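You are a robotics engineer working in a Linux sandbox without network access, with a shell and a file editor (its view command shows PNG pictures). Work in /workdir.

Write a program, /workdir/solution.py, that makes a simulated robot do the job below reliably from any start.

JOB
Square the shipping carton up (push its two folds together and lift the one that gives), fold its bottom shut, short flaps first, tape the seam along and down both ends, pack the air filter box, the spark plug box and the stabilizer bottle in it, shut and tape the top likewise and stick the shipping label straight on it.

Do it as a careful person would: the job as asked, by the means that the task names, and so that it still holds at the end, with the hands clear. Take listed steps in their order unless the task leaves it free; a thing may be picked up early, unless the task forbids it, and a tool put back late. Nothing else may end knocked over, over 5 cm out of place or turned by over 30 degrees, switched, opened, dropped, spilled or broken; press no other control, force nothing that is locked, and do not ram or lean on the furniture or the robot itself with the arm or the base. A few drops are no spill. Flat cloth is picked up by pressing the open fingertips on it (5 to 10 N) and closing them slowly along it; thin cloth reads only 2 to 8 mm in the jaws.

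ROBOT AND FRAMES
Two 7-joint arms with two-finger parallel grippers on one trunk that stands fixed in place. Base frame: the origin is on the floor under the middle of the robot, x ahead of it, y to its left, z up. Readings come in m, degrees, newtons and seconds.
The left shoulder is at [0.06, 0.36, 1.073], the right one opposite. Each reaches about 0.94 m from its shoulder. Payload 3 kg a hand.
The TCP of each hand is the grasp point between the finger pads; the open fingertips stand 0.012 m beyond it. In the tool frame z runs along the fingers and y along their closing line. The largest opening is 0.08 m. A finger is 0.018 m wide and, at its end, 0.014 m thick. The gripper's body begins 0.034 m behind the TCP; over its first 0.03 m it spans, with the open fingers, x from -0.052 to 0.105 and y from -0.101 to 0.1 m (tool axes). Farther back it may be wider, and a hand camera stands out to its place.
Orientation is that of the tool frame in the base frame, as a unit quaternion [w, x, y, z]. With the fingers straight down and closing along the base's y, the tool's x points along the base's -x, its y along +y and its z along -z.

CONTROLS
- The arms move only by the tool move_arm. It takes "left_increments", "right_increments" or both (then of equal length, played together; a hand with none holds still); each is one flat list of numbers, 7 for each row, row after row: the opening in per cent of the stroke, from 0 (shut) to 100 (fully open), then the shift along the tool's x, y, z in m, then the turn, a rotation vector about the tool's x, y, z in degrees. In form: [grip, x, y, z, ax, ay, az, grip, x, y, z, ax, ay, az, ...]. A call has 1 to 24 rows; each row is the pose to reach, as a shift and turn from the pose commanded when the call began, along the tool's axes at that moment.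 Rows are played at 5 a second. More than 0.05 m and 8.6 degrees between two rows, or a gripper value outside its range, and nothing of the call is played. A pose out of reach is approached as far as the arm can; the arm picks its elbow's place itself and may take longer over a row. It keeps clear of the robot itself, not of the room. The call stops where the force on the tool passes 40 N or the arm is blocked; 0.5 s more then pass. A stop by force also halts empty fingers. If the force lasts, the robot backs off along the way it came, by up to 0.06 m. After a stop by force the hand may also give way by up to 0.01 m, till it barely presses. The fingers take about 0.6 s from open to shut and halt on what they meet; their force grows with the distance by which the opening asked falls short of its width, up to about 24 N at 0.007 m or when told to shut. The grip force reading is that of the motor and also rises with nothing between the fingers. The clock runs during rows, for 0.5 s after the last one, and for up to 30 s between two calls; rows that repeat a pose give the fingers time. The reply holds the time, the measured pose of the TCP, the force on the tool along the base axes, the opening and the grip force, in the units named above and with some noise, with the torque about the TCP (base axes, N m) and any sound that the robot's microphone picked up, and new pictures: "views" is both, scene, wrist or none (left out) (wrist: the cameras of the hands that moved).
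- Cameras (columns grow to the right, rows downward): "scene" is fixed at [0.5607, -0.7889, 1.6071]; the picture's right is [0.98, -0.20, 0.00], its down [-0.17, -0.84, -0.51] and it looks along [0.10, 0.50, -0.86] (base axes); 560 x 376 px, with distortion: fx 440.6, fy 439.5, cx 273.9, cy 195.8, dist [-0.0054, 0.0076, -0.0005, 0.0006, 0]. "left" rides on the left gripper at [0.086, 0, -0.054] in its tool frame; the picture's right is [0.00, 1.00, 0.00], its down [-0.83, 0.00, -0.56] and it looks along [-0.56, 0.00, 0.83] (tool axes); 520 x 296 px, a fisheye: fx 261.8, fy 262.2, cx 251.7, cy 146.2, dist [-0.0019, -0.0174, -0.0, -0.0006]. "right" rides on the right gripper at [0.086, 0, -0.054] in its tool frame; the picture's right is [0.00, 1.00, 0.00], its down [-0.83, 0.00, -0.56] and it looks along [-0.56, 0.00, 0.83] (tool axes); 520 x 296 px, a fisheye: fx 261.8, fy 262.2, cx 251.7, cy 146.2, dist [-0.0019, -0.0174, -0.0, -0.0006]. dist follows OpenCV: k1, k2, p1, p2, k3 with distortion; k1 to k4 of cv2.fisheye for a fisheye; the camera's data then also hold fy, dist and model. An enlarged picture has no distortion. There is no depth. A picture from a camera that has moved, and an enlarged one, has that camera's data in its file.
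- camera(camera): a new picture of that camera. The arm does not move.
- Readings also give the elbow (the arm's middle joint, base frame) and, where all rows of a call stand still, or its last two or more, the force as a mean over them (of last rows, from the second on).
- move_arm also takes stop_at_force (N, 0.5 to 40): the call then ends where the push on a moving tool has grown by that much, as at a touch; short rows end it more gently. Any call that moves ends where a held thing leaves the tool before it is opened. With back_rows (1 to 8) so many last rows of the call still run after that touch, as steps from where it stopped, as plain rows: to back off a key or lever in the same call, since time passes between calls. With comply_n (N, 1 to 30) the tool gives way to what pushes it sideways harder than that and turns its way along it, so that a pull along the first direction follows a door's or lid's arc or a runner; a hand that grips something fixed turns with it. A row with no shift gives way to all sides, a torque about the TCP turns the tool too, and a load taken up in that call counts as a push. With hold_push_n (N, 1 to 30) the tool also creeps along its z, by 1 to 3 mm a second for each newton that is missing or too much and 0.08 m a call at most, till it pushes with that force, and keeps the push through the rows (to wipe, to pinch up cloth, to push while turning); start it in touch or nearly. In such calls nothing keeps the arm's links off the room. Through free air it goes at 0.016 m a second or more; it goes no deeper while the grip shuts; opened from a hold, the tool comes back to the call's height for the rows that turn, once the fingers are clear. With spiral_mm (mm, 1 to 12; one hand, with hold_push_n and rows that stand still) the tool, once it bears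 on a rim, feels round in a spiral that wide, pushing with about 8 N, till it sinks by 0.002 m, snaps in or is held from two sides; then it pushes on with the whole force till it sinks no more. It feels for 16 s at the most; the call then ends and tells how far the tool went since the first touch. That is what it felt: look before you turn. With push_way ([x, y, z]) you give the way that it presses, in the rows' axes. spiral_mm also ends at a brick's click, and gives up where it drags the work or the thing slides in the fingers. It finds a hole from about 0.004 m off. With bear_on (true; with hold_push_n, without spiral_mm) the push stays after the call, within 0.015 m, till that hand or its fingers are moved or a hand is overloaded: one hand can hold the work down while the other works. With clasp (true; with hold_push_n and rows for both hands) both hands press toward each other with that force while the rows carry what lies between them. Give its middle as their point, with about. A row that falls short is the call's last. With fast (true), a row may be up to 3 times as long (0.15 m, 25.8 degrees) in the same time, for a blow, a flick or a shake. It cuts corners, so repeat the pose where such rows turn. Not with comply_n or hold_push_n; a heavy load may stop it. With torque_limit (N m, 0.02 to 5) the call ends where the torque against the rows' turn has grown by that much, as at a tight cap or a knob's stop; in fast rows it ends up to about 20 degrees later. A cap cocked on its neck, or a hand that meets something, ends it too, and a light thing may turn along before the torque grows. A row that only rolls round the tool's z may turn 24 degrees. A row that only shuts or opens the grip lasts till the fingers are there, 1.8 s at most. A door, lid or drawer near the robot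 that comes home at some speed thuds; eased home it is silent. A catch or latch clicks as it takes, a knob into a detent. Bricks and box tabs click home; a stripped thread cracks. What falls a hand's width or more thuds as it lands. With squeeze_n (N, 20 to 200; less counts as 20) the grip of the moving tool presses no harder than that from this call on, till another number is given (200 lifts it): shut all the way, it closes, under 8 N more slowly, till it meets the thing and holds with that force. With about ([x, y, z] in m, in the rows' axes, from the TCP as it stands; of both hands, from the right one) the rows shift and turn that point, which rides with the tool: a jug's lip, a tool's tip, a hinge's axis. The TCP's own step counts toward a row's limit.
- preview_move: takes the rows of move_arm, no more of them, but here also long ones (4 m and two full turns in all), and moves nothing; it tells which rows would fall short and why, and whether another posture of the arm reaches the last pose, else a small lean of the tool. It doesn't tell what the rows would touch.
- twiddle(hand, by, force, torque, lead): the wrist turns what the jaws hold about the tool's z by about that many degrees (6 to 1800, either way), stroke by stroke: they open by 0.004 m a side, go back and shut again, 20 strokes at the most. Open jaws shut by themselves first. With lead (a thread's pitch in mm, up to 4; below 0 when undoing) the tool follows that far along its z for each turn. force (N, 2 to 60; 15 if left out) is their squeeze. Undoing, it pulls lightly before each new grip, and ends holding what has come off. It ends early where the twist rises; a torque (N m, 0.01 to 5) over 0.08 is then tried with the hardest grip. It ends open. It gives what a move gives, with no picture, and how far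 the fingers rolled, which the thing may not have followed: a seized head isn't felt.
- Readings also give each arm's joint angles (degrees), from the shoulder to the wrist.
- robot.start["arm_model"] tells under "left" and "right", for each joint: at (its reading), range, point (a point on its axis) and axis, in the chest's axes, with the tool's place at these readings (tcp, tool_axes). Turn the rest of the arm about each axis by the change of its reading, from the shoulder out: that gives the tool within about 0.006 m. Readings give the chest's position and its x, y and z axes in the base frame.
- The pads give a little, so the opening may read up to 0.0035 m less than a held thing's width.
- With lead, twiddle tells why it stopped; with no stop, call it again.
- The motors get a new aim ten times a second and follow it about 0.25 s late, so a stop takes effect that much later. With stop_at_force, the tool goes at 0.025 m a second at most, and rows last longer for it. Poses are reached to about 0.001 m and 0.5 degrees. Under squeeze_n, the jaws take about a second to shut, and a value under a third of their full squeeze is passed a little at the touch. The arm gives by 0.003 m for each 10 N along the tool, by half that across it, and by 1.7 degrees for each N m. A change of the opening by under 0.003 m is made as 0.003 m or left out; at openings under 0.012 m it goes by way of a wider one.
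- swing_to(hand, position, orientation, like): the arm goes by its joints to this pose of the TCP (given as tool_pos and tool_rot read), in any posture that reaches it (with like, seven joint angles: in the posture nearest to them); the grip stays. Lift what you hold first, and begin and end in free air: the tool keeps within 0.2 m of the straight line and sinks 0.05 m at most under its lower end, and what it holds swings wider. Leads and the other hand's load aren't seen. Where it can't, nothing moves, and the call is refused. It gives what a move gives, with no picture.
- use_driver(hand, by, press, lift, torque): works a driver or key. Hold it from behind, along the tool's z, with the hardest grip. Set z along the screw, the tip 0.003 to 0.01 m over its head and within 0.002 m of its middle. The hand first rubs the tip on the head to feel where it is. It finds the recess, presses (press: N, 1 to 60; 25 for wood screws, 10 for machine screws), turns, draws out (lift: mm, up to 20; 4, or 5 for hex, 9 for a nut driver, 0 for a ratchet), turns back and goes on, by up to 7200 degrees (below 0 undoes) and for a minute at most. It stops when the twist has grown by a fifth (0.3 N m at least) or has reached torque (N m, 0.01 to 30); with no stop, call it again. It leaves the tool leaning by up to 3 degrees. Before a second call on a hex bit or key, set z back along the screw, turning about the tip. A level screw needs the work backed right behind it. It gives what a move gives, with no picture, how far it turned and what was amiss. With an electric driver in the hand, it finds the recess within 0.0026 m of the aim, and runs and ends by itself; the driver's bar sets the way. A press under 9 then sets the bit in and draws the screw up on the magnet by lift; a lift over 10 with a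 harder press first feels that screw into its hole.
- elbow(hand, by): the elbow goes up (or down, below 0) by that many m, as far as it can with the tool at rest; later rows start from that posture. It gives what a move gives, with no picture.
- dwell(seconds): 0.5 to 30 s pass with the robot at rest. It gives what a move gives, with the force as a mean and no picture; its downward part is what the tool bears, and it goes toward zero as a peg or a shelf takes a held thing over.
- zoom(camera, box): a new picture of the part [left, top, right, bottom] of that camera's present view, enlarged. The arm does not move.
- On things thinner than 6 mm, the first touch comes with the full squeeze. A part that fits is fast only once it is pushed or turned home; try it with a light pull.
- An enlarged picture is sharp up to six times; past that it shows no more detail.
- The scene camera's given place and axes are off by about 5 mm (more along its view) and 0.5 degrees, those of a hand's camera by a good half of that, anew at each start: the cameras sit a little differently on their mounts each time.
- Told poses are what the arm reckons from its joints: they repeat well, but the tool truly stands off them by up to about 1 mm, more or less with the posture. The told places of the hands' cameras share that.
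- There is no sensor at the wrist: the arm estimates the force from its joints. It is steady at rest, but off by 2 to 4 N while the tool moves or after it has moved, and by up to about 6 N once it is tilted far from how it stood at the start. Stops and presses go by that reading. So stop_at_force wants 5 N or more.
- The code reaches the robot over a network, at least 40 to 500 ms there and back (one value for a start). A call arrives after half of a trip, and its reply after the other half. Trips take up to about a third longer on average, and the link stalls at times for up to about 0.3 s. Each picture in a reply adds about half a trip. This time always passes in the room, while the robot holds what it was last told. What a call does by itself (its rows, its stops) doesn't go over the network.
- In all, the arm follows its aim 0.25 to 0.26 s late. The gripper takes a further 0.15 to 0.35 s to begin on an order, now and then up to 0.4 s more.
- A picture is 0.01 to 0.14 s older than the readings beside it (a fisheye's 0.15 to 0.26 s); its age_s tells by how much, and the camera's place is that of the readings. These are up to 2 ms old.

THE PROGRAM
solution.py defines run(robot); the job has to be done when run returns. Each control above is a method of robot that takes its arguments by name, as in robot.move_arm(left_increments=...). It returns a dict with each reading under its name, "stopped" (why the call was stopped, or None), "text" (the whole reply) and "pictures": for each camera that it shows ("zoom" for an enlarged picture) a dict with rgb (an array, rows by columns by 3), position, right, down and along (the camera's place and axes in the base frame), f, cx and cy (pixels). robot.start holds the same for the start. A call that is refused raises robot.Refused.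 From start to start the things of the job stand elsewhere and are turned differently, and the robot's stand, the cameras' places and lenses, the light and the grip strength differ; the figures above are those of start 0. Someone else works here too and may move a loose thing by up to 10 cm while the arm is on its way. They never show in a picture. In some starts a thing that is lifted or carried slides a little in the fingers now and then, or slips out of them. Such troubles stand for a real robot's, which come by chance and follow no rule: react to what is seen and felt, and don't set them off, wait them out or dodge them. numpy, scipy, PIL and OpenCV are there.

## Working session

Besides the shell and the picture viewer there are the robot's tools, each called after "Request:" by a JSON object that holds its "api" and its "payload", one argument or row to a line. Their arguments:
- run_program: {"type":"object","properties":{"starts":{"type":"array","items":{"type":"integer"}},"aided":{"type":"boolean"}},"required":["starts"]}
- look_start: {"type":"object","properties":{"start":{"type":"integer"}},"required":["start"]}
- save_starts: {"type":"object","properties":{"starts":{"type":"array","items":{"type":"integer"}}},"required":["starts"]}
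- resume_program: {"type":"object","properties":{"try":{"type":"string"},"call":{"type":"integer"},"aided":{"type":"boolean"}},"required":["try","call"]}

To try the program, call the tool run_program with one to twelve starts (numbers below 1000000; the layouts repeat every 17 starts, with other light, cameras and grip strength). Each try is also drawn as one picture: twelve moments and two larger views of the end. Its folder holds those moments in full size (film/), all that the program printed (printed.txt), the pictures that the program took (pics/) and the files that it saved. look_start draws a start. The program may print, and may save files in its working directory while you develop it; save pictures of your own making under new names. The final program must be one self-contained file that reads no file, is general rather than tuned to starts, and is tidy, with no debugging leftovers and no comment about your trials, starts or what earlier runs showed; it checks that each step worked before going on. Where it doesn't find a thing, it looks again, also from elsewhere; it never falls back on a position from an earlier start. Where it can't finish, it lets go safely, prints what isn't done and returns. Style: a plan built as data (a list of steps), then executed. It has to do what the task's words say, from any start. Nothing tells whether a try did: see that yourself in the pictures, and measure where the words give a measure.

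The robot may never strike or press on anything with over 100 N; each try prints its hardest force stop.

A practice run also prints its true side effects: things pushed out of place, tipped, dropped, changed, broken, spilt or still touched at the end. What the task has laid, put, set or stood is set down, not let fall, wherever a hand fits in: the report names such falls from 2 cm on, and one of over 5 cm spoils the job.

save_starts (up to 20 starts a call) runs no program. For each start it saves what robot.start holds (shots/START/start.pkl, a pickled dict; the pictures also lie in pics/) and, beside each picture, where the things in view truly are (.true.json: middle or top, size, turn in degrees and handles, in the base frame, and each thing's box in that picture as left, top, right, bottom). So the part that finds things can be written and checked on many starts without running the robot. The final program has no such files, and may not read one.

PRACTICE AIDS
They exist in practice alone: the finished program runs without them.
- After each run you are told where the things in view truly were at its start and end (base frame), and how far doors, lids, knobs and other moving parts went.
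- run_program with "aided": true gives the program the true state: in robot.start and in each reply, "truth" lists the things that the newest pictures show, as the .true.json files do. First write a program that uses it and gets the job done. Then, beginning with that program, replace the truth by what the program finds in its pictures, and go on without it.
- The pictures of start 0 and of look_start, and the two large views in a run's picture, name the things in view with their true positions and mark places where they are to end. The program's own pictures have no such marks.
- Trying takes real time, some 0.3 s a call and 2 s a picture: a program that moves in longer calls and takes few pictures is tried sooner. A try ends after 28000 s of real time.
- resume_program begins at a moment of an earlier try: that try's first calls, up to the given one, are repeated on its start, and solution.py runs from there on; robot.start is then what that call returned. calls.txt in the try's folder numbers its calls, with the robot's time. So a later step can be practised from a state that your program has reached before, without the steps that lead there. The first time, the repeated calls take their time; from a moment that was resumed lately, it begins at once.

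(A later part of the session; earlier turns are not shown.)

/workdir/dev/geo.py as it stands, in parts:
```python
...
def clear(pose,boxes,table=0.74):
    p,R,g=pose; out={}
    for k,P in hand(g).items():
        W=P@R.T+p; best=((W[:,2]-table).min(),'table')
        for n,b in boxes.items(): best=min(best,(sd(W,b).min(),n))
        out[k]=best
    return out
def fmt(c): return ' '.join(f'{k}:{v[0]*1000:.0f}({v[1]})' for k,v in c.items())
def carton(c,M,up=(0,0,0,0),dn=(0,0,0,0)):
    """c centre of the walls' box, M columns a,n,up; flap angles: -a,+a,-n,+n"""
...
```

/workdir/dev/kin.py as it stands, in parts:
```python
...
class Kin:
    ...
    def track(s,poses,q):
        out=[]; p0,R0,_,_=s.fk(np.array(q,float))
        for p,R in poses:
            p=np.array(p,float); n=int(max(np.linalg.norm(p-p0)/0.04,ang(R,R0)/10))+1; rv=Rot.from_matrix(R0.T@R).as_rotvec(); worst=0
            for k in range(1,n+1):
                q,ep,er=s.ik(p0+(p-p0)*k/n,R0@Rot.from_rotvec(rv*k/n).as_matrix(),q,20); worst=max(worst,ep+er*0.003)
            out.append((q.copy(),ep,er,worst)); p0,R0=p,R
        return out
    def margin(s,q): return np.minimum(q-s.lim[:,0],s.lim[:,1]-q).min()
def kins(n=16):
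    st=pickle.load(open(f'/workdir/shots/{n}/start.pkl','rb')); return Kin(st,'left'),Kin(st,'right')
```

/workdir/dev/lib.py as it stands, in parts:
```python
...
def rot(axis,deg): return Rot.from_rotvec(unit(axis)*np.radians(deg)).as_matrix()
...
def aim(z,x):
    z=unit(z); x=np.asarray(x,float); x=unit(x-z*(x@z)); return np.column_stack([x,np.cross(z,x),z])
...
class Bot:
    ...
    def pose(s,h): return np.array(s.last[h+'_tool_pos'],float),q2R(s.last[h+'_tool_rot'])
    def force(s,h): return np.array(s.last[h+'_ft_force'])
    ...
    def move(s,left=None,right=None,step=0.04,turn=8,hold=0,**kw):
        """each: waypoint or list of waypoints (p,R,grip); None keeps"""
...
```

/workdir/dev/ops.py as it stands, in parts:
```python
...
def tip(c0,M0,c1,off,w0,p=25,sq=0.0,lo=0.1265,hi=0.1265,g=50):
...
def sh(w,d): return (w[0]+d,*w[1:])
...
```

```bash
cd /workdir && head -8 runs/023_start14/printed.txt && cat > solution.py <<'E'
import sys,time; sys.path.insert(0,'/workdir/dev')
from ops import *
def run(robot):
    b=Bot(robot); b.grip={'left':60,'right':60}
    a=rot(Z,-92)@X; n=np.cross(Z,a); c=np.array([0.655,-0.260,0.815]); M0=np.column_stack([a,Z,-n])
    b.move(left=([0.62,-0.02,1.03],aim([0,-1,-1],Z)),right=([0.64,-0.48,1.05],aim([0,1,-1],Z)))
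    first=True
    for p,w0,g in[(25,-50,50),(25,-40,50),(25,0,50),(25,0,0),(15,0,50),(15,-40,50),(5,0,50),(25,-50,0)]:
        L,R,C=tip(c,M0,c,np.array([0,0.035,0]),w0,p=p,sq=0.005,g=g)
        if first: b.move(left=sh(L[0],-0.03*a+0.12*Z),right=sh(R[0],0.03*a+0.12*Z)); first=False
        b.move(left=sh(L[0],-0.02*a),right=sh(R[0],0.02*a),hold=3)
        b.move(left=L[0],right=R[0],step=0.006,hold=2); f0=b.force('left'),b.force('right')
        b.move(left=sh(L[0],-0.008*Z),right=sh(R[0],-0.008*Z),step=0.002,hold=2)
        print(p,w0,g,'N',f0[0][1],f0[1][1],'Fz',b.force('left')[2],b.force('right')[2],'dz',[round((b.pose(h)[0]-b.cmd[h][0])[2]*1000,1) for h in('left','right')])
        b.move(left=sh(L[0],-0.02*a),right=sh(R[0],0.02*a),step=0.01)
E
```

```text
0.02 t=68.0 | l [ 0.6835 -0.1326  0.8762] e5/0 F[ 3.6 12.8 -0.3] g39.8 | r [ 0.6729 -0.3895  0.8763] e6/0 F[-0.2 -6.9  1.2] g40.0
    bbf=0 btf=0 bw=90 fbf=0 ftf=0 lbf=0 ltf=0 lw=90 rbf=-0 rtf=-0 rw=90 bw [0.677, -0.26, 0.942]
0.05 t=70.0 | l [ 0.713  -0.1335  0.8756] e5/0 F[ 3.1 12.2  0. ] g39.8 | r [ 0.7031 -0.3905  0.8763] e6/0 F[ 0.5 -8.   1.9] g40.0
    bbf=0 btf=0 bw=90 fbf=0 ftf=0 lbf=0 ltf=0 lw=90 rbf=-0 rtf=-0 rw=90 bw [0.707, -0.262, 0.942]
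0 t=72.8 | l [ 0.6633 -0.1323  0.8761] e5/0 F[ 2.3 12.1 -0.7] g39.8 | r [ 0.6532 -0.3893  0.8764] e6/0 F[ 1.4 -8.3  1.6] g40.0
    bbf=0 btf=0 bw=90 fbf=0 ftf=0 lbf=0 ltf=0 lw=90 rbf=-0 rtf=-0 rw=90 bw [0.657, -0.26, 0.942]
-4 t=74.4 | l [ 0.6643 -0.1319  0.8756] e6/0 F[ 1.1 12.   0.1] g39.9 | r [ 0.6532 -0.3887  0.8769] e5/0 F[ 1.  -8.4  1.5] g40.0
    bbf=0 btf=0 bw=90 fbf=0 ftf=0 lbf=0 ltf=0 lw=90 rbf=-0 rtf=-0 rw=90 bw [0.653, -0.259, 0.942]
```

Request:
{"api": "resume_program", "payload": {
  "try": "017_start14",
  "call": 28
}}

```text
start 14: the program ran to its end; ended at 108 s after 34 calls; force stops 0; side effects: none; picture: runs/025_start14/film.png
truly, at the start (base frame, m): shipping carton middle [0.665, -0.193, 0.742], turned -93.0 degrees; air filter box middle [0.626, 0.103, 0.756], turned 55.0 degrees; shipping carton inside top [0.62, -0.191, 0.818], turned -93.0 degrees; spark plug box middle [0.751, 0.049, 0.753], turned 20.0 degrees; stabilizer bottle middle [0.834, 0.151, 0.779], turned 73.0 degrees; shipping label middle [0.865, 0.033, 0.815], turned -108.0 degrees; shipping carton back bottom flap middle [0.568, -0.338, 0.751], turned to 0.0 degrees (shut 90.0, open 0.0); shipping carton front bottom flap middle [0.576, -0.189, 0.742], turned to 0.0 degrees (shut 90.0, open 0.0); shipping carton left bottom flap middle [0.581, -0.154, 0.748], turned to 0.0 degrees (shut 90.0, open 0.0); shipping carton back wall middle [0.657, -0.343, 0.751], turned to 178.0 degrees (shut 90.0, open 0.0); shipping carton right bottom flap middle [0.571, -0.374, 0.744], turned to -0.0 degrees (shut 90.0, open 0.0); shipping carton left wall middle [0.666, -0.158, 0.748], turned to 2.0 degrees (shut 90.0, open 0.0); shipping carton right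 wall middle [0.655, -0.378, 0.744], turned to 2.0 degrees (shut 90.0, open 0.0); shipping carton back top flap middle [0.746, -0.347, 0.751], turned to 0.0 degrees (shut 90.0, open 0.0); shipping carton front top flap middle [0.753, -0.198, 0.742], turned to 0.0 degrees (shut 90.0, open 0.0); shipping carton left top flap middle [0.751, -0.162, 0.748], turned to 0.0 degrees (shut 90.0, open 0.0)
truly, at the end (base frame, m): air filter box middle [0.626, 0.103, 0.756], turned 55.0 degrees; spark plug box middle [0.751, 0.049, 0.753], turned 20.0 degrees; stabilizer bottle middle [0.834, 0.151, 0.779], turned 73.0 degrees; shipping label middle [0.865, 0.033, 0.815], turned -108.0 degrees; shipping carton left wall middle [0.662, -0.147, 0.819], turned to 87.0 degrees (shut 90.0, open 0.0); shipping carton right wall middle [0.652, -0.371, 0.819], turned to 87.0 degrees (shut 90.0, open 0.0); shipping carton left bottom flap middle [0.577, -0.144, 0.819], turned to 0.0 degrees (shut 90.0, open 0.0); shipping carton right top flap middle [0.737, -0.375, 0.818], turned to -0.0 degrees (shut 90.0, open 0.0); shipping carton left top flap middle [0.747, -0.151, 0.819], turned to 0.0 degrees (shut 90.0, open 0.0); shipping carton right bottom flap middle [0.567, -0.367, 0.818], turned to -0.0 degrees (shut 90.0, open 0.0); shipping carton back wall middle [0.657, -0.263, 0.895], turned to 93.0 degrees (shut 90.0, open 0.0); shipping carton back top flap middle [0.746, -0.267, 0.895], turned to 0.1 degrees (shut 90.0, open 0.0); shipping carton back bottom flap middle [0.568, -0.259, 0.895], turned to 0.1 degrees (shut 90.0, open 0.0); shipping carton front bottom flap middle [0.569, -0.251, 0.742], turned to 0.1 degrees (shut 90.0, open 0.0); shipping carton front top flap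 middle [0.746, -0.259, 0.742], turned to 0.0 degrees (shut 90.0, open 0.0); red tape gun middle [0.797, -0.508, 0.769], turned 1.0 degrees
truly, parts that move: shipping carton back bottom flap turns from 90 (shut) to 0 (open) degrees: 0 at the start, 0 to 0.1 on the way, 0.1 at the end; shipping carton front bottom flap turns from 90 (shut) to 0 (open) degrees: 0 at the start, 0 to 0.1 on the way, 0.1 at the end; shipping carton left bottom flap turns from 90 (shut) to 0 (open) degrees: 0 at the start, 0 to 0 on the way, 0 at the end; shipping carton back wall turns from 90 (shut) to 0 (open) degrees: 178 at the start, 89.7 to 178 on the way, 93 at the end; shipping carton right bottom flap turns from 90 (shut) to 0 (open) degrees: -0 at the start, -0 to -0 on the way, -0 at the end; shipping carton left wall turns from 90 (shut) to 0 (open) degrees: 2 at the start, 2 to 90.3 on the way, 87 at the end; shipping carton right wall turns from 90 (shut) to 0 (open) degrees: 2 at the start, 2 to 90.3 on the way, 87 at the end; shipping carton back top flap turns from 90 (shut) to 0 (open) degrees: 0 at the start, 0 to 0.1 on the way, 0.1 at the end
25 -50 50 N 10.6 -9.3 Fz 7.9 9.0 dz [np.float64(2.5), np.float64(3.1)]
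25 -40 50 N 11.1 -8.1 Fz 0.8 2.3 dz [np.float64(-0.6), np.float64(-0.4)]
25 0 50 N 10.9 -7.7 Fz 1.5 2.6 dz [np.float64(-0.2), np.float64(-0.3)]
25 0 0 N 9.6 -7.4 Fz 1.9 2.3 dz [np.float64(-0.5), np.float64(-0.3)]
15 0 50 N 10.8 -9.5 Fz 9.1 8.6 dz [np.float64(3.8), np.float64(2.7)]
15 -40 50 N 12.1 -8.5 Fz 8.6 10.0 dz [np.float64(3.6), np.float64(3.0)]
5 0 50 N 11.8 -9.4 Fz 9.4 10.4 dz [np.float64(3.3), np.float64(2.9)]
25 -50 0 N 11.7 -8.1 Fz 9.6 9.1 dz [np.float64(3.7), np.float64(2.9)]
```

```bash
cd /workdir; ls; ls dev runs; cat solution.py
```

```text
dev
pics
runs
shots
solution.py
start0
v
dev:
__pycache__
geo.py
kin.py
lib.py
mont.py
ops.py
ortho.py

runs:
002_start0
003_start16
004_start16
005_start16
006_start16
007_start16
008_start14
009_start14
010_start14
011_start14
012_start16
013_start16
014_start16
015_start16
016_start16
017_start14
018_start14
019_start14
020_start14
021_start14
022_start14
023_start14
024_start14
025_start14
import sys,time; sys.path.insert(0,'/workdir/dev')
from ops import *
def run(robot):
    b=Bot(robot); b.grip={'left':60,'right':60}
    a=rot(Z,-92)@X; n=np.cross(Z,a); c=np.array([0.655,-0.260,0.815]); M0=np.column_stack([a,Z,-n])
    b.move(left=([0.62,-0.02,1.03],aim([0,-1,-1],Z)),right=([0.64,-0.48,1.05],aim([0,1,-1],Z)))
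    first=True
    for p,w0,g in[(25,-50,50),(25,-40,50),(25,0,50),(25,0,0),(15,0,50),(15,-40,50),(5,0,50),(25,-50,0)]:
        L,R,C=tip(c,M0,c,np.array([0,0.035,0]),w0,p=p,sq=0.005,g=g)
        if first: b.move(left=sh(L[0],-0.03*a+0.12*Z),right=sh(R[0],0.03*a+0.12*Z)); first=False
        b.move(left=sh(L[0],-0.02*a),right=sh(R[0],0.02*a),hold=3)
        b.move(left=L[0],right=R[0],step=0.006,hold=2); f0=b.force('left'),b.force('right')
        b.move(left=sh(L[0],-0.008*Z),right=sh(R[0],-0.008*Z),step=0.002,hold=2)
        print(p,w0,g,'N',f0[0][1],f0[1][1],'Fz',b.force('left')[2],b.force('right')[2],'dz',[round((b.pose(h)[0]-b.cmd[h][0])[2]*1000,1) for h in('left','right')])
        b.move(left=sh(L[0],-0.02*a),right=sh(R[0],0.02*a),step=0.01)
```

```bash
cd /workdir; cat dev/lib.py dev/ops.py dev/geo.py dev/kin.py dev/mont.py
```

```text
import numpy as np, cv2
from scipy.spatial.transform import Rotation as Rot, Slerp
np.set_printoptions(precision=4, suppress=True, linewidth=160)
X,Y,Z=np.eye(3)
def unit(v): v=np.asarray(v,float); return v/np.linalg.norm(v)
def rot(axis,deg): return Rot.from_rotvec(unit(axis)*np.radians(deg)).as_matrix()
def q2R(q): return Rot.from_quat([q[1],q[2],q[3],q[0]]).as_matrix()
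def R2q(R): q=Rot.from_matrix(R).as_quat(); return [float(q[3]),float(q[0]),float(q[1]),float(q[2])]
def aim(z,x):
    z=unit(z); x=np.asarray(x,float); x=unit(x-z*(x@z)); return np.column_stack([x,np.cross(z,x),z])
def ang(A,B): return np.degrees(np.linalg.norm(Rot.from_matrix(A.T@B).as_rotvec()))
DOWN=aim(-Z,-X)
def project(pic,P):
    d=np.atleast_2d(P)-pic['position']; c=np.stack([d@pic['right'],d@pic['down'],d@pic['along']],-1)
    f=pic['f']; fy=pic.get('fy',f); m=pic.get('model')
    if m=='fisheye':
        r=np.hypot(c[...,0],c[...,1])+1e-12; th=np.arctan2(r,c[...,2]); k=pic['dist']
        td=th*(1+k[0]*th**2+k[1]*th**4+k[2]*th**6+k[3]*th**8); x=c[...,0]*td/r; y=c[...,1]*td/r
    else:
        x=c[...,0]/c[...,2]; y=c[...,1]/c[...,2]
        if m=='radial':
            k1,k2,p1,p2,k3=pic['dist']; r2=x*x+y*y; s=1+k1*r2+k2*r2**2+k3*r2**3
            x,y=x*s+2*p1*x*y+p2*(r2+2*x*x),y*s+p1*(r2+2*y*y)+2*p2*x*y
    return np.stack([f*x+pic['cx'],fy*y+pic['cy']],-1)
def ray(pic,uv):
    uv=np.atleast_2d(np.asarray(uv,float)); f=pic['f']; fy=pic.get('fy',f); m=pic.get('model')
    x=(uv[:,0]-pic['cx'])/f; y=(uv[:,1]-pic['cy'])/fy; z=np.ones_like(x)
    if m=='fisheye':
        td=np.hypot(x,y)+1e-12; th=td.copy(); k=pic['dist']
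        for _ in range(12): th=td/(1+k[0]*th**2+k[1]*th**4+k[2]*th**6+k[3]*th**8)
        x,y,z=x/td*np.sin(th),y/td*np.sin(th),np.cos(th)
    elif m=='radial':
        k1,k2,p1,p2,k3=pic['dist']; x0,y0=x.copy(),y.copy()
        for _ in range(8):
            r2=x*x+y*y; s=1+k1*r2+k2*r2**2+k3*r2**3
            x,y=(x0-2*p1*x*y-p2*(r2+2*x*x))/s,(y0-p1*(r2+2*y*y)-2*p2*x*y)/s
    d=np.outer(x,pic['right'])+np.outer(y,pic['down'])+np.outer(z,pic['along'])
    return d/np.linalg.norm(d,axis=1,keepdims=True)
def on_plane(pic,uv,p0,n=Z):
    if np.isscalar(p0): p0=Z*p0
    d=ray(pic,uv); t=((p0-pic['position'])@n)/(d@n); return pic['position']+d*t[:,None]
def loadpic(path):
    import json
    path=path.replace('.png','').replace('.json','')
    p={k:(np.array(v) if isinstance(v,list) else v) for k,v in json.load(open(path+'.json')).items()}
    p['rgb']=cv2.imread(path+'.png')[...,::-1].copy(); return p
def tri(obs):
    A=np.zeros((3,3)); b=np.zeros(3)
    for pic,uv in obs:
        d=ray(pic,uv)[0]; M=np.eye(3)-np.outer(d,d); A+=M; b+=M@pic['position']
    return np.linalg.solve(A,b)
class Bot:
    def __init__(s,robot):
        s.r=robot; s.last=robot.start; s.cmd={}; s.grip={}; s.truth={}; s.n=0; s.fresh={}
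        for h in('left','right'):
            s.cmd[h]=s.pose(h); s.grip[h]=min(100,round(s.last[h+'_finger_gap']/0.0008)) if h+'_finger_gap' in s.last else 100
        s.take(robot.start)
    def take(s,r):
        if 'left_tool_pos' in r or 'right_tool_pos' in r: s.last={**s.last,**r}
        t=r.get('truth')
        if t:
            if isinstance(t,dict): t=t.get('things',[])
            s.fresh={x['name'].replace('shipping carton ',''):x for x in t}; s.truth.update(s.fresh)
        return r
    def pose(s,h): return np.array(s.last[h+'_tool_pos'],float),q2R(s.last[h+'_tool_rot'])
    def force(s,h): return np.array(s.last[h+'_ft_force'])
    def q(s,h): return np.array(s.last[h+'_joint angles'])
    def show(s,tag=''):
        o=f"{tag} t={s.last['clock']:.1f}"
        for h in('left','right'):
            p,R=s.pose(h); o+=f" | {h[0]} {p} e{np.linalg.norm(p-s.cmd[h][0])*1000:.0f}/{ang(R,s.cmd[h][1]):.0f} F{np.round(s.force(h),1)} g{s.last[h+'_finger_gap']*1000:.1f}"
        if s.last.get('stopped'): o+=' STOP '+str(s.last['stopped'])
        print(o)
    def play(s,paths,**kw):
        """paths: {hand: [(p,R,grip)...]} one entry per row"""
        n=max(len(v) for v in paths.values()); views=kw.pop('views','none')
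        paths={h:v+[v[-1]]*(n-len(v)) for h,v in paths.items()}
        nc=-(-n//24); per=-(-n//nc)
        for a in range(0,n,per):
            args={}; bad=False
            for h,v in paths.items():
                p0,R0=s.cmd[h]; rows=[]
                for p,R,g in v[a:a+per]:
                    rows+=[float(g),*map(float,R0.T@(p-p0)),*map(float,np.degrees(Rot.from_matrix(R0.T@R).as_rotvec()))]
                args[h+'_increments']=rows
            r=s.take(s.r.move_arm(**args,views=views if a+per>=n else 'none',**kw)); s.n+=1
            for h,v in paths.items():
                p,R,g=v[min(a+per,n)-1]; s.grip[h]=g; pm,Rm=s.pose(h)
                if r['stopped'] or 'hold_push_n' in kw or 'comply_n' in kw or np.linalg.norm(pm-p)>0.03 or ang(R,Rm)>8:
                    if not r['stopped']: print('  resync',h,pm-p,round(ang(R,Rm),1),r['text'].split('\n')[0][:200])
                    s.cmd[h]=(pm,Rm); bad=bad or not('hold_push_n' in kw or 'comply_n' in kw)
                else: s.cmd[h]=(p,R)
            if r['stopped'] or bad: break
        return r
    def move(s,left=None,right=None,step=0.04,turn=8,hold=0,**kw):
        """each: waypoint or list of waypoints (p,R,grip); None keeps"""
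        W={h:(w if isinstance(w,list) else [w]) for h,w in(('left',left),('right',right)) if w is not None}
        m=max(len(w) for w in W.values()); cur={h:(*s.cmd[h],s.grip[h]) for h in W}; paths={h:[] for h in W}
        for i in range(m):
            nx={}
            for h,w in W.items():
                t=tuple(w[min(i,len(w)-1)]); t=t+(None,)*(3-len(t))
                nx[h]=tuple(c if v is None else (np.asarray(v,float) if j<2 else v) for j,(v,c) in enumerate(zip(t,cur[h])))
            n=max(1,*[int(np.ceil(max(np.linalg.norm(nx[h][0]-cur[h][0])/step,ang(nx[h][1],cur[h][1])/turn)-1e-6)) for h in W])
            for h in W:
                rv=Rot.from_matrix(cur[h][1].T@nx[h][1]).as_rotvec()
                for k in range(1,n+1):
                    paths[h].append((cur[h][0]+(nx[h][0]-cur[h][0])*k/n,cur[h][1]@Rot.from_rotvec(rv*k/n).as_matrix(),nx[h][2]))
            cur=nx
        for h in W: paths[h]+=[paths[h][-1]]*hold
        return s.play(paths,**kw)
    def swing(s,h,p,R,like=None):
        kw={} if like is None else {'like':[float(v) for v in like]}
        r=s.take(s.r.swing_to(hand=h,position=[float(v) for v in p],orientation=R2q(R),**kw)); s.cmd[h]=(np.array(p,float),R) if not r['stopped'] else s.pose(h); return r
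    def cam(s,c): return s.take(s.r.camera(camera=c))['pictures'][c]
    def zoom(s,c,box): return s.take(s.r.zoom(camera=c,box=[int(v) for v in box]))['pictures']['zoom']
    def look(s,P,rad,scene):
        uv=project(scene,P)[0]; k=scene['f']*rad/np.linalg.norm(np.asarray(P)-scene['position'])
        return s.zoom('scene',[max(0,uv[0]-1.49*k),max(0,uv[1]-k),min(560,uv[0]+1.49*k),min(376,uv[1]+k)])
    def dwell(s,t): return s.take(s.r.dwell(seconds=t))
    def angles(s):
        return ' '.join(f"{''.join(w[0] for w in n.split())}={t['now']:.0f}" for n,t in sorted(s.fresh.items()) if 'now' in t)
    def rep(s,t=''):
        s.show(str(t)); c=s.fresh.get('shipping carton'); w=s.fresh.get('back wall')
        print('   ',s.angles(),*([c['centre'],c['yaw'],c['tilt']] if c else []),*(['bw',w['centre']] if w else []))
    def lookat(s,c,P,h=0.04,pic=None):
        pic=pic or s.cam(c); uv=project(pic,P)[0]; k=pic['f']*h/np.linalg.norm(P-pic['position']); H,W=pic['rgb'].shape[:2]
        return s.zoom(c,[max(0,uv[0]-k),max(0,uv[1]-k),min(W,uv[0]+k),min(H,uv[1]+k)])
    def tq(s,h): return np.array(s.last[h+'_ft_torque'])
from lib import *
HA,HN=0.1133,0.0783
def cs(d): return np.cos(np.radians(d)),np.sin(np.radians(d))
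def tip(c0,M0,c1,off,w0,p=25,sq=0.0,lo=0.1265,hi=0.1265,g=50):
    a=M0[:,0]; n=np.cross(Z,a); W={-1:[],1:[]};C=[]; cp,sp=cs(p)
    K=[0,*np.linspace(0,90,14),90]
    for k,ph in enumerate(K):
        Q=rot(-a,ph); M=Q@M0; c=c0+(c1-c0)*ph/90
        low=abs(M[2,1])*HN+abs(M[2,2])*(lo if M[2,2]>0 else hi); c=np.array([c[0],c[1],0.74+low+(0.012 if 0<k<len(K)-1 else 0)])
        w=Q@(Z*cs(w0)[0]+n*cs(w0)[1]); P=c+M@off
        for s in W:
            R=aim(-s*a*cp-w*sp,w); W[s].append((P+s*a*(HA-sq)-R@np.array([0.009,0,0.0123]),R,g))
        C.append((c,M))
    return W[-1],W[1],C
def sh(w,d): return (w[0]+d,*w[1:])
def do_tip(b,c0,M0,c1,off,w0,**k):
    a=M0[:,0]; L,R,C=tip(c0,M0,c1,off,w0,sq=0.004,**k)
    b.move(left=[sh(L[0],-0.03*a+0.12*Z),sh(L[0],-0.02*a)],right=[sh(R[0],0.03*a+0.12*Z),sh(R[0],0.02*a)],hold=1); b.show('pre')
    b.move(left=L[0],right=R[0],step=0.006,hold=2,views='scene'); b.rep('clasp')
    b.move(left=L[1],right=R[1],step=0.006,hold=2,views='scene'); b.rep('lift')
    b.move(left=L[2:8],right=R[2:8],step=0.01,turn=4,hold=0,views='scene'); b.rep('half')
    b.move(left=L[8:],right=R[8:],step=0.006,turn=4,hold=2,views='scene'); b.rep('down')
    b.move(left=[sh(L[-1],-0.02*a),sh(L[-1],-0.04*a+0.15*Z)],right=[sh(R[-1],0.02*a),sh(R[-1],0.04*a+0.15*Z)],step=0.02,hold=1,views='both'); b.rep('free')
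from lib import *
def _hull(c0,c1,n=0.008):
    """sample the surface of a frustum between two rectangles (x0,x1,y0,y1,z)"""
    P=[]; nz=max(2,int(abs(c1[4]-c0[4])/n)+2)
    for k,s in enumerate(np.linspace(0,1,nz)):
        x0,x1,y0,y1,z=np.array(c0)*(1-s)+np.array(c1)*s
        xs=np.linspace(x0,x1,max(2,int((x1-x0)/n)+2)); ys=np.linspace(y0,y1,max(2,int((y1-y0)/n)+2))
        for i,x in enumerate(xs):
            for j,y in enumerate(ys):
                if k in(0,nz-1) or i in(0,len(xs)-1) or j in(0,len(ys)-1): P.append((x,y,z))
    return np.array(P)
_c={}
def hand(grip):
    if grip in _c: return _c[grip]
    g=grip*0.0004; parts={}
    f=np.vstack([_hull((-.009,.009,g,g+.014,.0123),(-.009,.009,g,g+.014,-.006),0.003)])
    k=np.vstack([_hull((-.009,.009,g+.008,g+.014,-.006),(-.0105,.0105,g+.012,g+.026,-.024),0.004),_hull((-.0105,.0105,g+.012,g+.026,-.024),(-.0105,.0105,g+.012,g+.026,-.034),0.004)])
    parts['tip']=np.vstack([f,f*[1,-1,1]]); parts['finger']=np.vstack([k,k*[1,-1,1]])
    parts['body']=np.vstack([_hull((-.016,.016,-.096,.096,-.034),(-.021,.021,-.102,.102,-.05),0.005),_hull((-.021,.021,-.102,.102,-.05),(-.027,.027,-.1,.1,-.11)),_hull((-.03,.03,-.1,.1,-.11),(-.03,.03,-.1,.1,-.15))])
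    parts['box']=_hull((-.052,-.028,-.04,.04,-.042),(-.052,-.028,-.04,.04,-.085))
    cube=_hull((-.013,.013,-.013,.013,.013),(-.013,.013,-.013,.013,-.013),0.005)@rot(Y,-34).T+[.093,0,-.065]
    parts['cam']=np.vstack([cube,np.linspace([.03,0,-.092],[.09,0,-.066],10)])
    t=np.linspace(0,2*np.pi,24,endpoint=False)
    parts['wrist']=np.array([(.047*np.cos(a),.047*np.sin(a),z) for a in t for z in np.arange(-.11,-.26,-.01)])
    _c[grip]=parts; return parts
def sd(P,box):
    c,R,h=box; d=np.abs((P-c)@R)-h
    return np.linalg.norm(np.maximum(d,0),axis=1)+np.minimum(d.max(1),0)
def clear(pose,boxes,table=0.74):
    p,R,g=pose; out={}
    for k,P in hand(g).items():
        W=P@R.T+p; best=((W[:,2]-table).min(),'table')
        for n,b in boxes.items(): best=min(best,(sd(W,b).min(),n))
        out[k]=best
    return out
def fmt(c): return ' '.join(f'{k}:{v[0]*1000:.0f}({v[1]})' for k,v in c.items())
def carton(c,M,up=(0,0,0,0),dn=(0,0,0,0)):
    """c centre of the walls' box, M columns a,n,up; flap angles: -a,+a,-n,+n"""
    a,n,u=M.T; t=0.0033; B={}
    for s in(-1,1):
        B[f'wa{s}']=(c+s*(0.11+t/2)*a,M,np.array([t/2,0.075,0.0445])); B[f'wn{s}']=(c+s*(0.075+t/2)*n,M,np.array([0.11,t/2,0.0505]))
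    for e,A,tag in((1,up,'U'),(-1,dn,'D')):
        if A is None: continue
        for i,(o,w,hd,hw,hz,L) in enumerate([(-a,n,.11,.072,.0445,.078),(a,n,.11,.072,.0445,.078),(-n,a,.075,.107,.0505,.076),(n,a,.075,.107,.0505,.076)]):
            th=np.radians(A[i]); d=e*u*np.cos(th)-o*np.sin(th); m=o*np.cos(th)+e*u*np.sin(th)
            B[f'{tag}{i}']=(c+hd*o+e*hz*u+d*L/2+m*t/2,np.column_stack([d,m,w]),np.array([L/2,t/2,hw]))
    return B
from lib import *
import pickle
def _rm(a,t):
    x,y,z=a; K=np.array([[0,-z,y],[z,0,-x],[-y,x,0]]); return np.eye(3)+np.sin(t)*K+(1-np.cos(t))*K@K
class Kin:
    def __init__(s,start,h):
        m=start['arm_model'][h]; s.h=h; s.q0=np.array(m['at']); s.lim=np.array(m['range']); o=np.array(start['chest position'])
        s.P=np.array(m['point'])+o; s.A=np.array([unit(a) for a in m['axis']]); s.t=np.array(m['tcp'])+o; s.R=np.array(m['tool_axes']).T
    def fk(s,q):
        R=np.eye(3); t=np.zeros(3); P=[];A=[]
        for p,a,d in zip(s.P,s.A,np.radians(q-s.q0)):
            P.append(R@p+t); A.append(R@a); M=_rm(a,d); t=R@(p-M@p)+t; R=R@M
        return R@s.t+t,R@s.R,np.array(P),np.array(A)
    def ik(s,p,R,q,n=60,w=0.15):
        q=np.array(q,float); mid=s.lim.mean(1); half=(s.lim[:,1]-s.lim[:,0])/2
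        for i in range(n):
            t,M,P,A=s.fk(q); e=np.r_[p-t,0.3*Rot.from_matrix(R@M.T).as_rotvec()]
            if np.linalg.norm(e)<2e-4 and i>3: break
            J=np.vstack([np.cross(A,t-P).T,0.3*A.T]); u=(q-mid)/half
            W=np.diag(1/(1+ (np.abs(u)>0.8)*((np.abs(u)-0.8)*25)**2))
            Ji=W@J.T@np.linalg.inv(J@W@J.T+1e-4*np.eye(6)); d=Ji@e+(np.eye(7)-Ji@J)@(-w*u**7)
            d*=min(1,0.25/(np.abs(d).max()+1e-9)); q=np.clip(q+np.degrees(d),s.lim[:,0]+1,s.lim[:,1]-1)
        t,M,_,_=s.fk(q); return q,np.linalg.norm(p-t),ang(R,M)
    def track(s,poses,q):
        out=[]; p0,R0,_,_=s.fk(np.array(q,float))
        for p,R in poses:
            p=np.array(p,float); n=int(max(np.linalg.norm(p-p0)/0.04,ang(R,R0)/10))+1; rv=Rot.from_matrix(R0.T@R).as_rotvec(); worst=0
            for k in range(1,n+1):
                q,ep,er=s.ik(p0+(p-p0)*k/n,R0@Rot.from_rotvec(rv*k/n).as_matrix(),q,20); worst=max(worst,ep+er*0.003)
            out.append((q.copy(),ep,er,worst)); p0,R0=p,R
        return out
    def margin(s,q): return np.minimum(q-s.lim[:,0],s.lim[:,1]-q).min()
def kins(n=16):
    st=pickle.load(open(f'/workdir/shots/{n}/start.pkl','rb')); return Kin(st,'left'),Kin(st,'right')
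import sys,glob,cv2,numpy as np
# mont.py run pattern [cols] [width] [from] [to]
run=glob.glob(f'/workdir/runs/{sys.argv[1]}*')[0]; pat=sys.argv[2] if len(sys.argv)>2 else ''
cols=int(sys.argv[3]) if len(sys.argv)>3 else 3; w=int(sys.argv[4]) if len(sys.argv)>4 else 560
fs=sorted(f for p in pat.split(',') for f in glob.glob(f'{run}/pics/*{p}*.png')) if pat!='film' else sorted(glob.glob(f'{run}/film/*.png'))
fs=fs[int(sys.argv[5]) if len(sys.argv)>5 else 0:int(sys.argv[6]) if len(sys.argv)>6 else None]
h=w*376//560; ims=[]
for f in fs:
    im=cv2.imread(f); k=min(w/im.shape[1],h/im.shape[0]); im=cv2.resize(im,None,fx=k,fy=k,interpolation=cv2.INTER_AREA if k<1 else cv2.INTER_CUBIC)[:h,:w]
    g=np.percentile(im,97); im=np.clip(im*min(2.0,max(1,215/max(g,1))),0,255).astype(np.uint8)
    o=np.zeros((h,w,3),np.uint8); o[:im.shape[0],:im.shape[1]]=im; cv2.putText(o,f.split('/')[-1][:-4],(3,14),0,0.45,(0,255,255),1); ims.append(o)
while len(ims)%cols: ims.append(np.zeros((h,w,3),np.uint8))
cv2.imwrite('/workdir/v/a.png',np.vstack([np.hstack(ims[i:i+cols]) for i in range(0,len(ims),cols)])); print(len(fs))
```

View /workdir/start0/pics/000_scene.png

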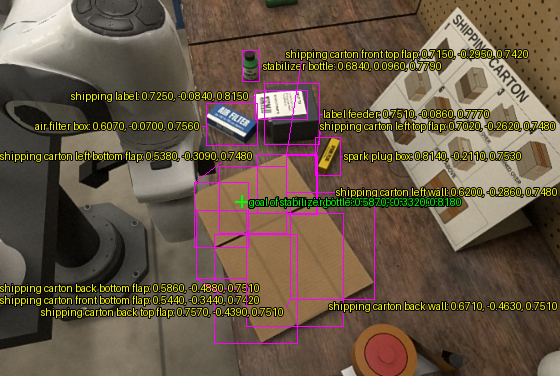

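```bash
cd /workdir; ls start0 start0/pics shots/14 shots/14/pics; cat shots/14/pics/*scene*.true.json | python -c "
import json,sys
d=json.load(sys.stdin)
for t in (d if isinstance(d,list) else d['things']): print(t)
"; cat runs/017_start14/calls.txt | tail -5
```

```text
shots/14:
pics
start.pkl

shots/14/pics:
000_left.json
000_left.png
000_left.true.json
000_right.json
000_right.png
000_right.true.json
000_scene.json
000_scene.png
000_scene.true.json

start0:
pics

start0/pics:
000_left.json
000_left.png
000_right.json
000_right.png
000_scene.json
000_scene.png
{'name': 'shipping carton', 'centre': [0.665, -0.193, 0.742], 'size': [0.22, 0.101, 0.004], 'yaw': -93.0, 'tilt': 0, 'foot_top_z': [0.74, 0.743]}
{'name': 'air filter box', 'centre': [0.626, 0.103, 0.756], 'size': [0.115, 0.054, 0.032], 'yaw': 55.0, 'tilt': 0, 'foot_top_z': [0.74, 0.772], 'box': [170, 119, 204, 161]}
{'name': 'shipping carton inside', 'top': [0.62, -0.191, 0.818], 'size': [0.208, 0.138], 'yaw': -93.0}
{'name': 'spark plug box', 'centre': [0.751, 0.049, 0.753], 'size': [0.09, 0.026, 0.026], 'yaw': 20.0, 'tilt': 0, 'foot_top_z': [0.74, 0.766], 'box': [228, 131, 261, 151]}
{'name': 'stabilizer bottle', 'centre': [0.834, 0.151, 0.779], 'size': [0.042, 0.042, 0.079], 'yaw': 73.0, 'tilt': 0, 'foot_top_z': [0.74, 0.819]}
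{'name': 'shipping label', 'centre': [0.865, 0.033, 0.815], 'size': [0.076, 0.114, 0.0], 'yaw': -108.0, 'tilt': 0, 'foot_top_z': [0.814, 0.816], 'box': [281, 91, 317, 114]}
{'name': 'shipping carton back bottom flap', 'centre': [0.568, -0.338, 0.751], 'handles': [[0.537, -0.373, 0.751]], 'moves': 'turns', 'axis': [-0.05, -1.0, 0.0], 'pivot': [0.607, -0.34, 0.751], 'now': 0.0, 'shut_open': [90.0, 0.0], 'box': [216, 238, 310, 348]}
{'name': 'shipping carton front bottom flap', 'centre': [0.576, -0.189, 0.742], 'handles': [[0.548, -0.152, 0.742]], 'moves': 'turns', 'axis': [0.05, 1.0, 0.0], 'pivot': [0.614, -0.191, 0.742], 'now': 0.0, 'shut_open': [90.0, 0.0], 'box': [188, 203, 250, 281]}
{'name': 'shipping carton left bottom flap', 'centre': [0.581, -0.154, 0.748], 'handles': [[0.551, -0.176, 0.749]], 'moves': 'turns', 'axis': [-0.05, -1.0, 0.03], 'pivot': [0.62, -0.156, 0.748], 'now': 0.0, 'shut_open': [90.0, 0.0], 'box': [189, 190, 252, 250]}
{'name': 'shipping carton back wall', 'centre': [0.657, -0.343, 0.751], 'moves': 'turns', 'axis': [-1.0, 0.05, 0.0], 'pivot': [0.652, -0.453, 0.749], 'now': 178.0, 'shut_open': [90.0, 0.0], 'box': [251, 218, 362, 329]}
{'name': 'shipping carton right bottom flap', 'centre': [0.571, -0.374, 0.744], 'handles': [[0.542, -0.348, 0.744]], 'moves': 'turns', 'axis': [0.05, 1.0, -0.03], 'pivot': [0.609, -0.376, 0.744], 'now': -0.0, 'shut_open': [90.0, 0.0], 'box': [271, 328, 311, 348]}
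{'name': 'shipping carton left wall', 'centre': [0.666, -0.158, 0.748], 'moves': 'turns', 'axis': [-1.0, 0.05, 0.0], 'pivot': [0.663, -0.233, 0.749], 'now': 2.0, 'shut_open': [90.0, 0.0], 'box': [221, 175, 295, 235]}
{'name': 'shipping carton right wall', 'centre': [0.655, -0.378, 0.744], 'moves': 'turns', 'axis': [-1.0, 0.05, 0.0], 'pivot': [0.659, -0.303, 0.743], 'now': 2.0, 'shut_open': [90.0, 0.0], 'box': [313, 304, 360, 329]}
{'name': 'shipping carton back top flap', 'centre': [0.746, -0.347, 0.751], 'handles': [[0.776, -0.349, 0.751]], 'moves': 'turns', 'axis': [0.05, 1.0, 0.0], 'pivot': [0.708, -0.345, 0.751], 'now': 0.0, 'shut_open': [90.0, 0.0], 'box': [298, 205, 395, 301]}
{'name': 'shipping carton front top flap', 'centre': [0.753, -0.198, 0.742], 'handles': [[0.783, -0.199, 0.742]], 'moves': 'turns', 'axis': [-0.05, -1.0, 0.0], 'pivot': [0.715, -0.196, 0.742], 'now': 0.0, 'shut_open': [90.0, 0.0], 'box': [292, 166, 327, 218]}
{'name': 'shipping carton left top flap', 'centre': [0.751, -0.162, 0.748], 'handles': [[0.781, -0.164, 0.748]], 'moves': 'turns', 'axis': [0.05, 1.0, -0.03], 'pivot': [0.713, -0.16, 0.748], 'now': 0.0, 'shut_open': [90.0, 0.0], 'box': [262, 165, 326, 218]}
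26 46.0 s move_arm
27 47.8 s move_arm
28 50.3 s move_arm
29 60.9 s dwell
30 60.9 s camera
```

```bash
cd /workdir
cat > /tmp/t.py <<'E'
import sys; sys.path.insert(0,'/workdir/dev')
from ops import *
from geo import *
from kin import *
KL,KR=kins(14)
a=rot(Z,-92)@X; n=np.cross(Z,a); c=np.array([0.655,-0.260,0.815]); M0=np.column_stack([a,Z,-n])
for p,w0,oy in[(15,-45,0.03),(15,-50,0.035),(12,-45,0.035),(15,-60,0.03),(15,-70,0.03)]:
    L,R,C=tip(c,M0,c,np.array([0,oy,0]),w0,p=p,sq=0.004)
    print(p,w0,oy)
    for K,W,h in((KL,L,'L'),(KR,R,'R')):
        tr=K.track([(w[0],w[1]) for w in W],K.q0)
        print(h,'worst',max(t[3] for t in tr[1:]).round(4),'margin',min(K.margin(t[0]) for t in tr).round(1),tr[0][0].round(0),tr[-1][0].round(0))
    for k in(0,5,10,15): print('  ',k,fmt(clear(L[k],carton(*C[k]))))
E
python /tmp/t.py
```

```text
15 -45 0.03
L worst 0.0002 margin 20.2 [  6.  60.  34.  85.  96.  39. -16.] [16. 65. 16. 66. 77. 66. 98.]
R worst 0.0 margin 35.4 [-21.  44.   0. 105.  77.  85. -15.] [-16.  55.  -6.  81.  65. 105.  83.]
   0 tip:-2(wa-1) finger:14(wa-1) body:27(table) box:48(table) cam:36(U0) wrist:78(table)
   5 tip:-2(wa-1) finger:14(wa-1) body:39(U0) box:58(wa-1) cam:36(U0) wrist:104(wa-1)
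   10 tip:-2(wa-1) finger:14(wa-1) body:39(U0) box:58(wa-1) cam:36(U0) wrist:104(wa-1)
   15 tip:-2(wa-1) finger:14(wa-1) body:39(U0) box:58(wa-1) cam:36(U0) wrist:97(table)
15 -50 0.035
L worst 0.0001 margin 24.2 [  6.  60.  34.  86.  98.  39. -22.] [15. 66. 19. 65. 74. 63. 94.]
R worst 0.0 margin 39.8 [-21.  43.  -0. 106.  78.  86. -20.] [-16.  55.  -6.  81.  65. 103.  79.]
   0 tip:-2(wa-1) finger:14(wa-1) body:27(table) box:54(table) cam:35(U0) wrist:82(table)
   5 tip:-2(wa-1) finger:14(wa-1) body:39(U0) box:58(wa-1) cam:35(U0) wrist:105(U0)
   10 tip:-2(wa-1) finger:14(wa-1) body:39(U0) box:58(wa-1) cam:35(U0) wrist:105(U0)
   15 tip:-2(wa-1) finger:14(wa-1) body:39(U0) box:58(wa-1) cam:35(U0) wrist:98(table)
12 -45 0.035
L worst 0.0001 margin 22.0 [  6.  61.  33.  85.  94.  43. -14.] [15. 66. 19. 66. 78. 64. 96.]
R worst 0.0 margin 35.4 [-22.  45.   0. 103.  76.  89. -15.] [-17.  56.  -6.  81.  68. 104.  83.]
   0 tip:-2(wa-1) finger:14(wa-1) body:30(table) box:51(table) cam:43(U0) wrist:79(table)
   5 tip:-2(wa-1) finger:14(wa-1) body:40(U0) box:57(D0) cam:43(U0) wrist:108(wa-1)
   10 tip:-2(wa-1) finger:14(wa-1) body:40(U0) box:57(D0) cam:43(U0) wrist:108(wa-1)
   15 tip:-2(wa-1) finger:14(wa-1) body:40(U0) box:57(D0) cam:43(U0) wrist:92(table)
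15 -60 0.03
L worst 0.0 margin 34.8 [  5.  61.  35.  86. 101.  41. -35.] [13. 64. 23. 69. 73. 58. 83.]
R worst 0.0 margin 46.7 [-22.  44.   0. 106.  80.  87. -31.] [-16.  52.  -6.  85.  66. 100.  68.]
   0 tip:-2(wa-1) finger:14(wa-1) body:14(table) box:51(table) cam:31(U0) wrist:73(table)
   5 tip:-2(wa-1) finger:14(wa-1) body:39(U0) box:58(wa-1) cam:31(U0) wrist:104(U0)
   10 tip:-2(wa-1) finger:14(wa-1) body:39(U0) box:58(wa-1) cam:31(U0) wrist:104(U0)
   15 tip:-2(wa-1) finger:14(wa-1) body:39(U0) box:58(wa-1) cam:31(U0) wrist:101(table)
15 -70 0.03
L worst 0.0 margin 36.0 [  5.  61.  35.  86. 104.  43. -48.] [12. 63. 24. 72. 73. 54. 72.]
R worst 0.0 margin 48.4 [-22.  45.   0. 106.  82.  88. -42.] [-16.  51.  -6.  88.  67.  97.  57.]
   0 tip:-2(wa-1) finger:14(wa-1) body:8(table) box:55(table) cam:31(U0) wrist:69(table)
   5 tip:-2(wa-1) finger:14(wa-1) body:39(U0) box:58(wa-1) cam:31(U0) wrist:104(U0)
   10 tip:-2(wa-1) finger:14(wa-1) body:39(U0) box:58(wa-1) cam:31(U0) wrist:104(U0)
   15 tip:-2(wa-1) finger:14(wa-1) body:39(U0) box:58(wa-1) cam:31(U0) wrist:103(table)
```

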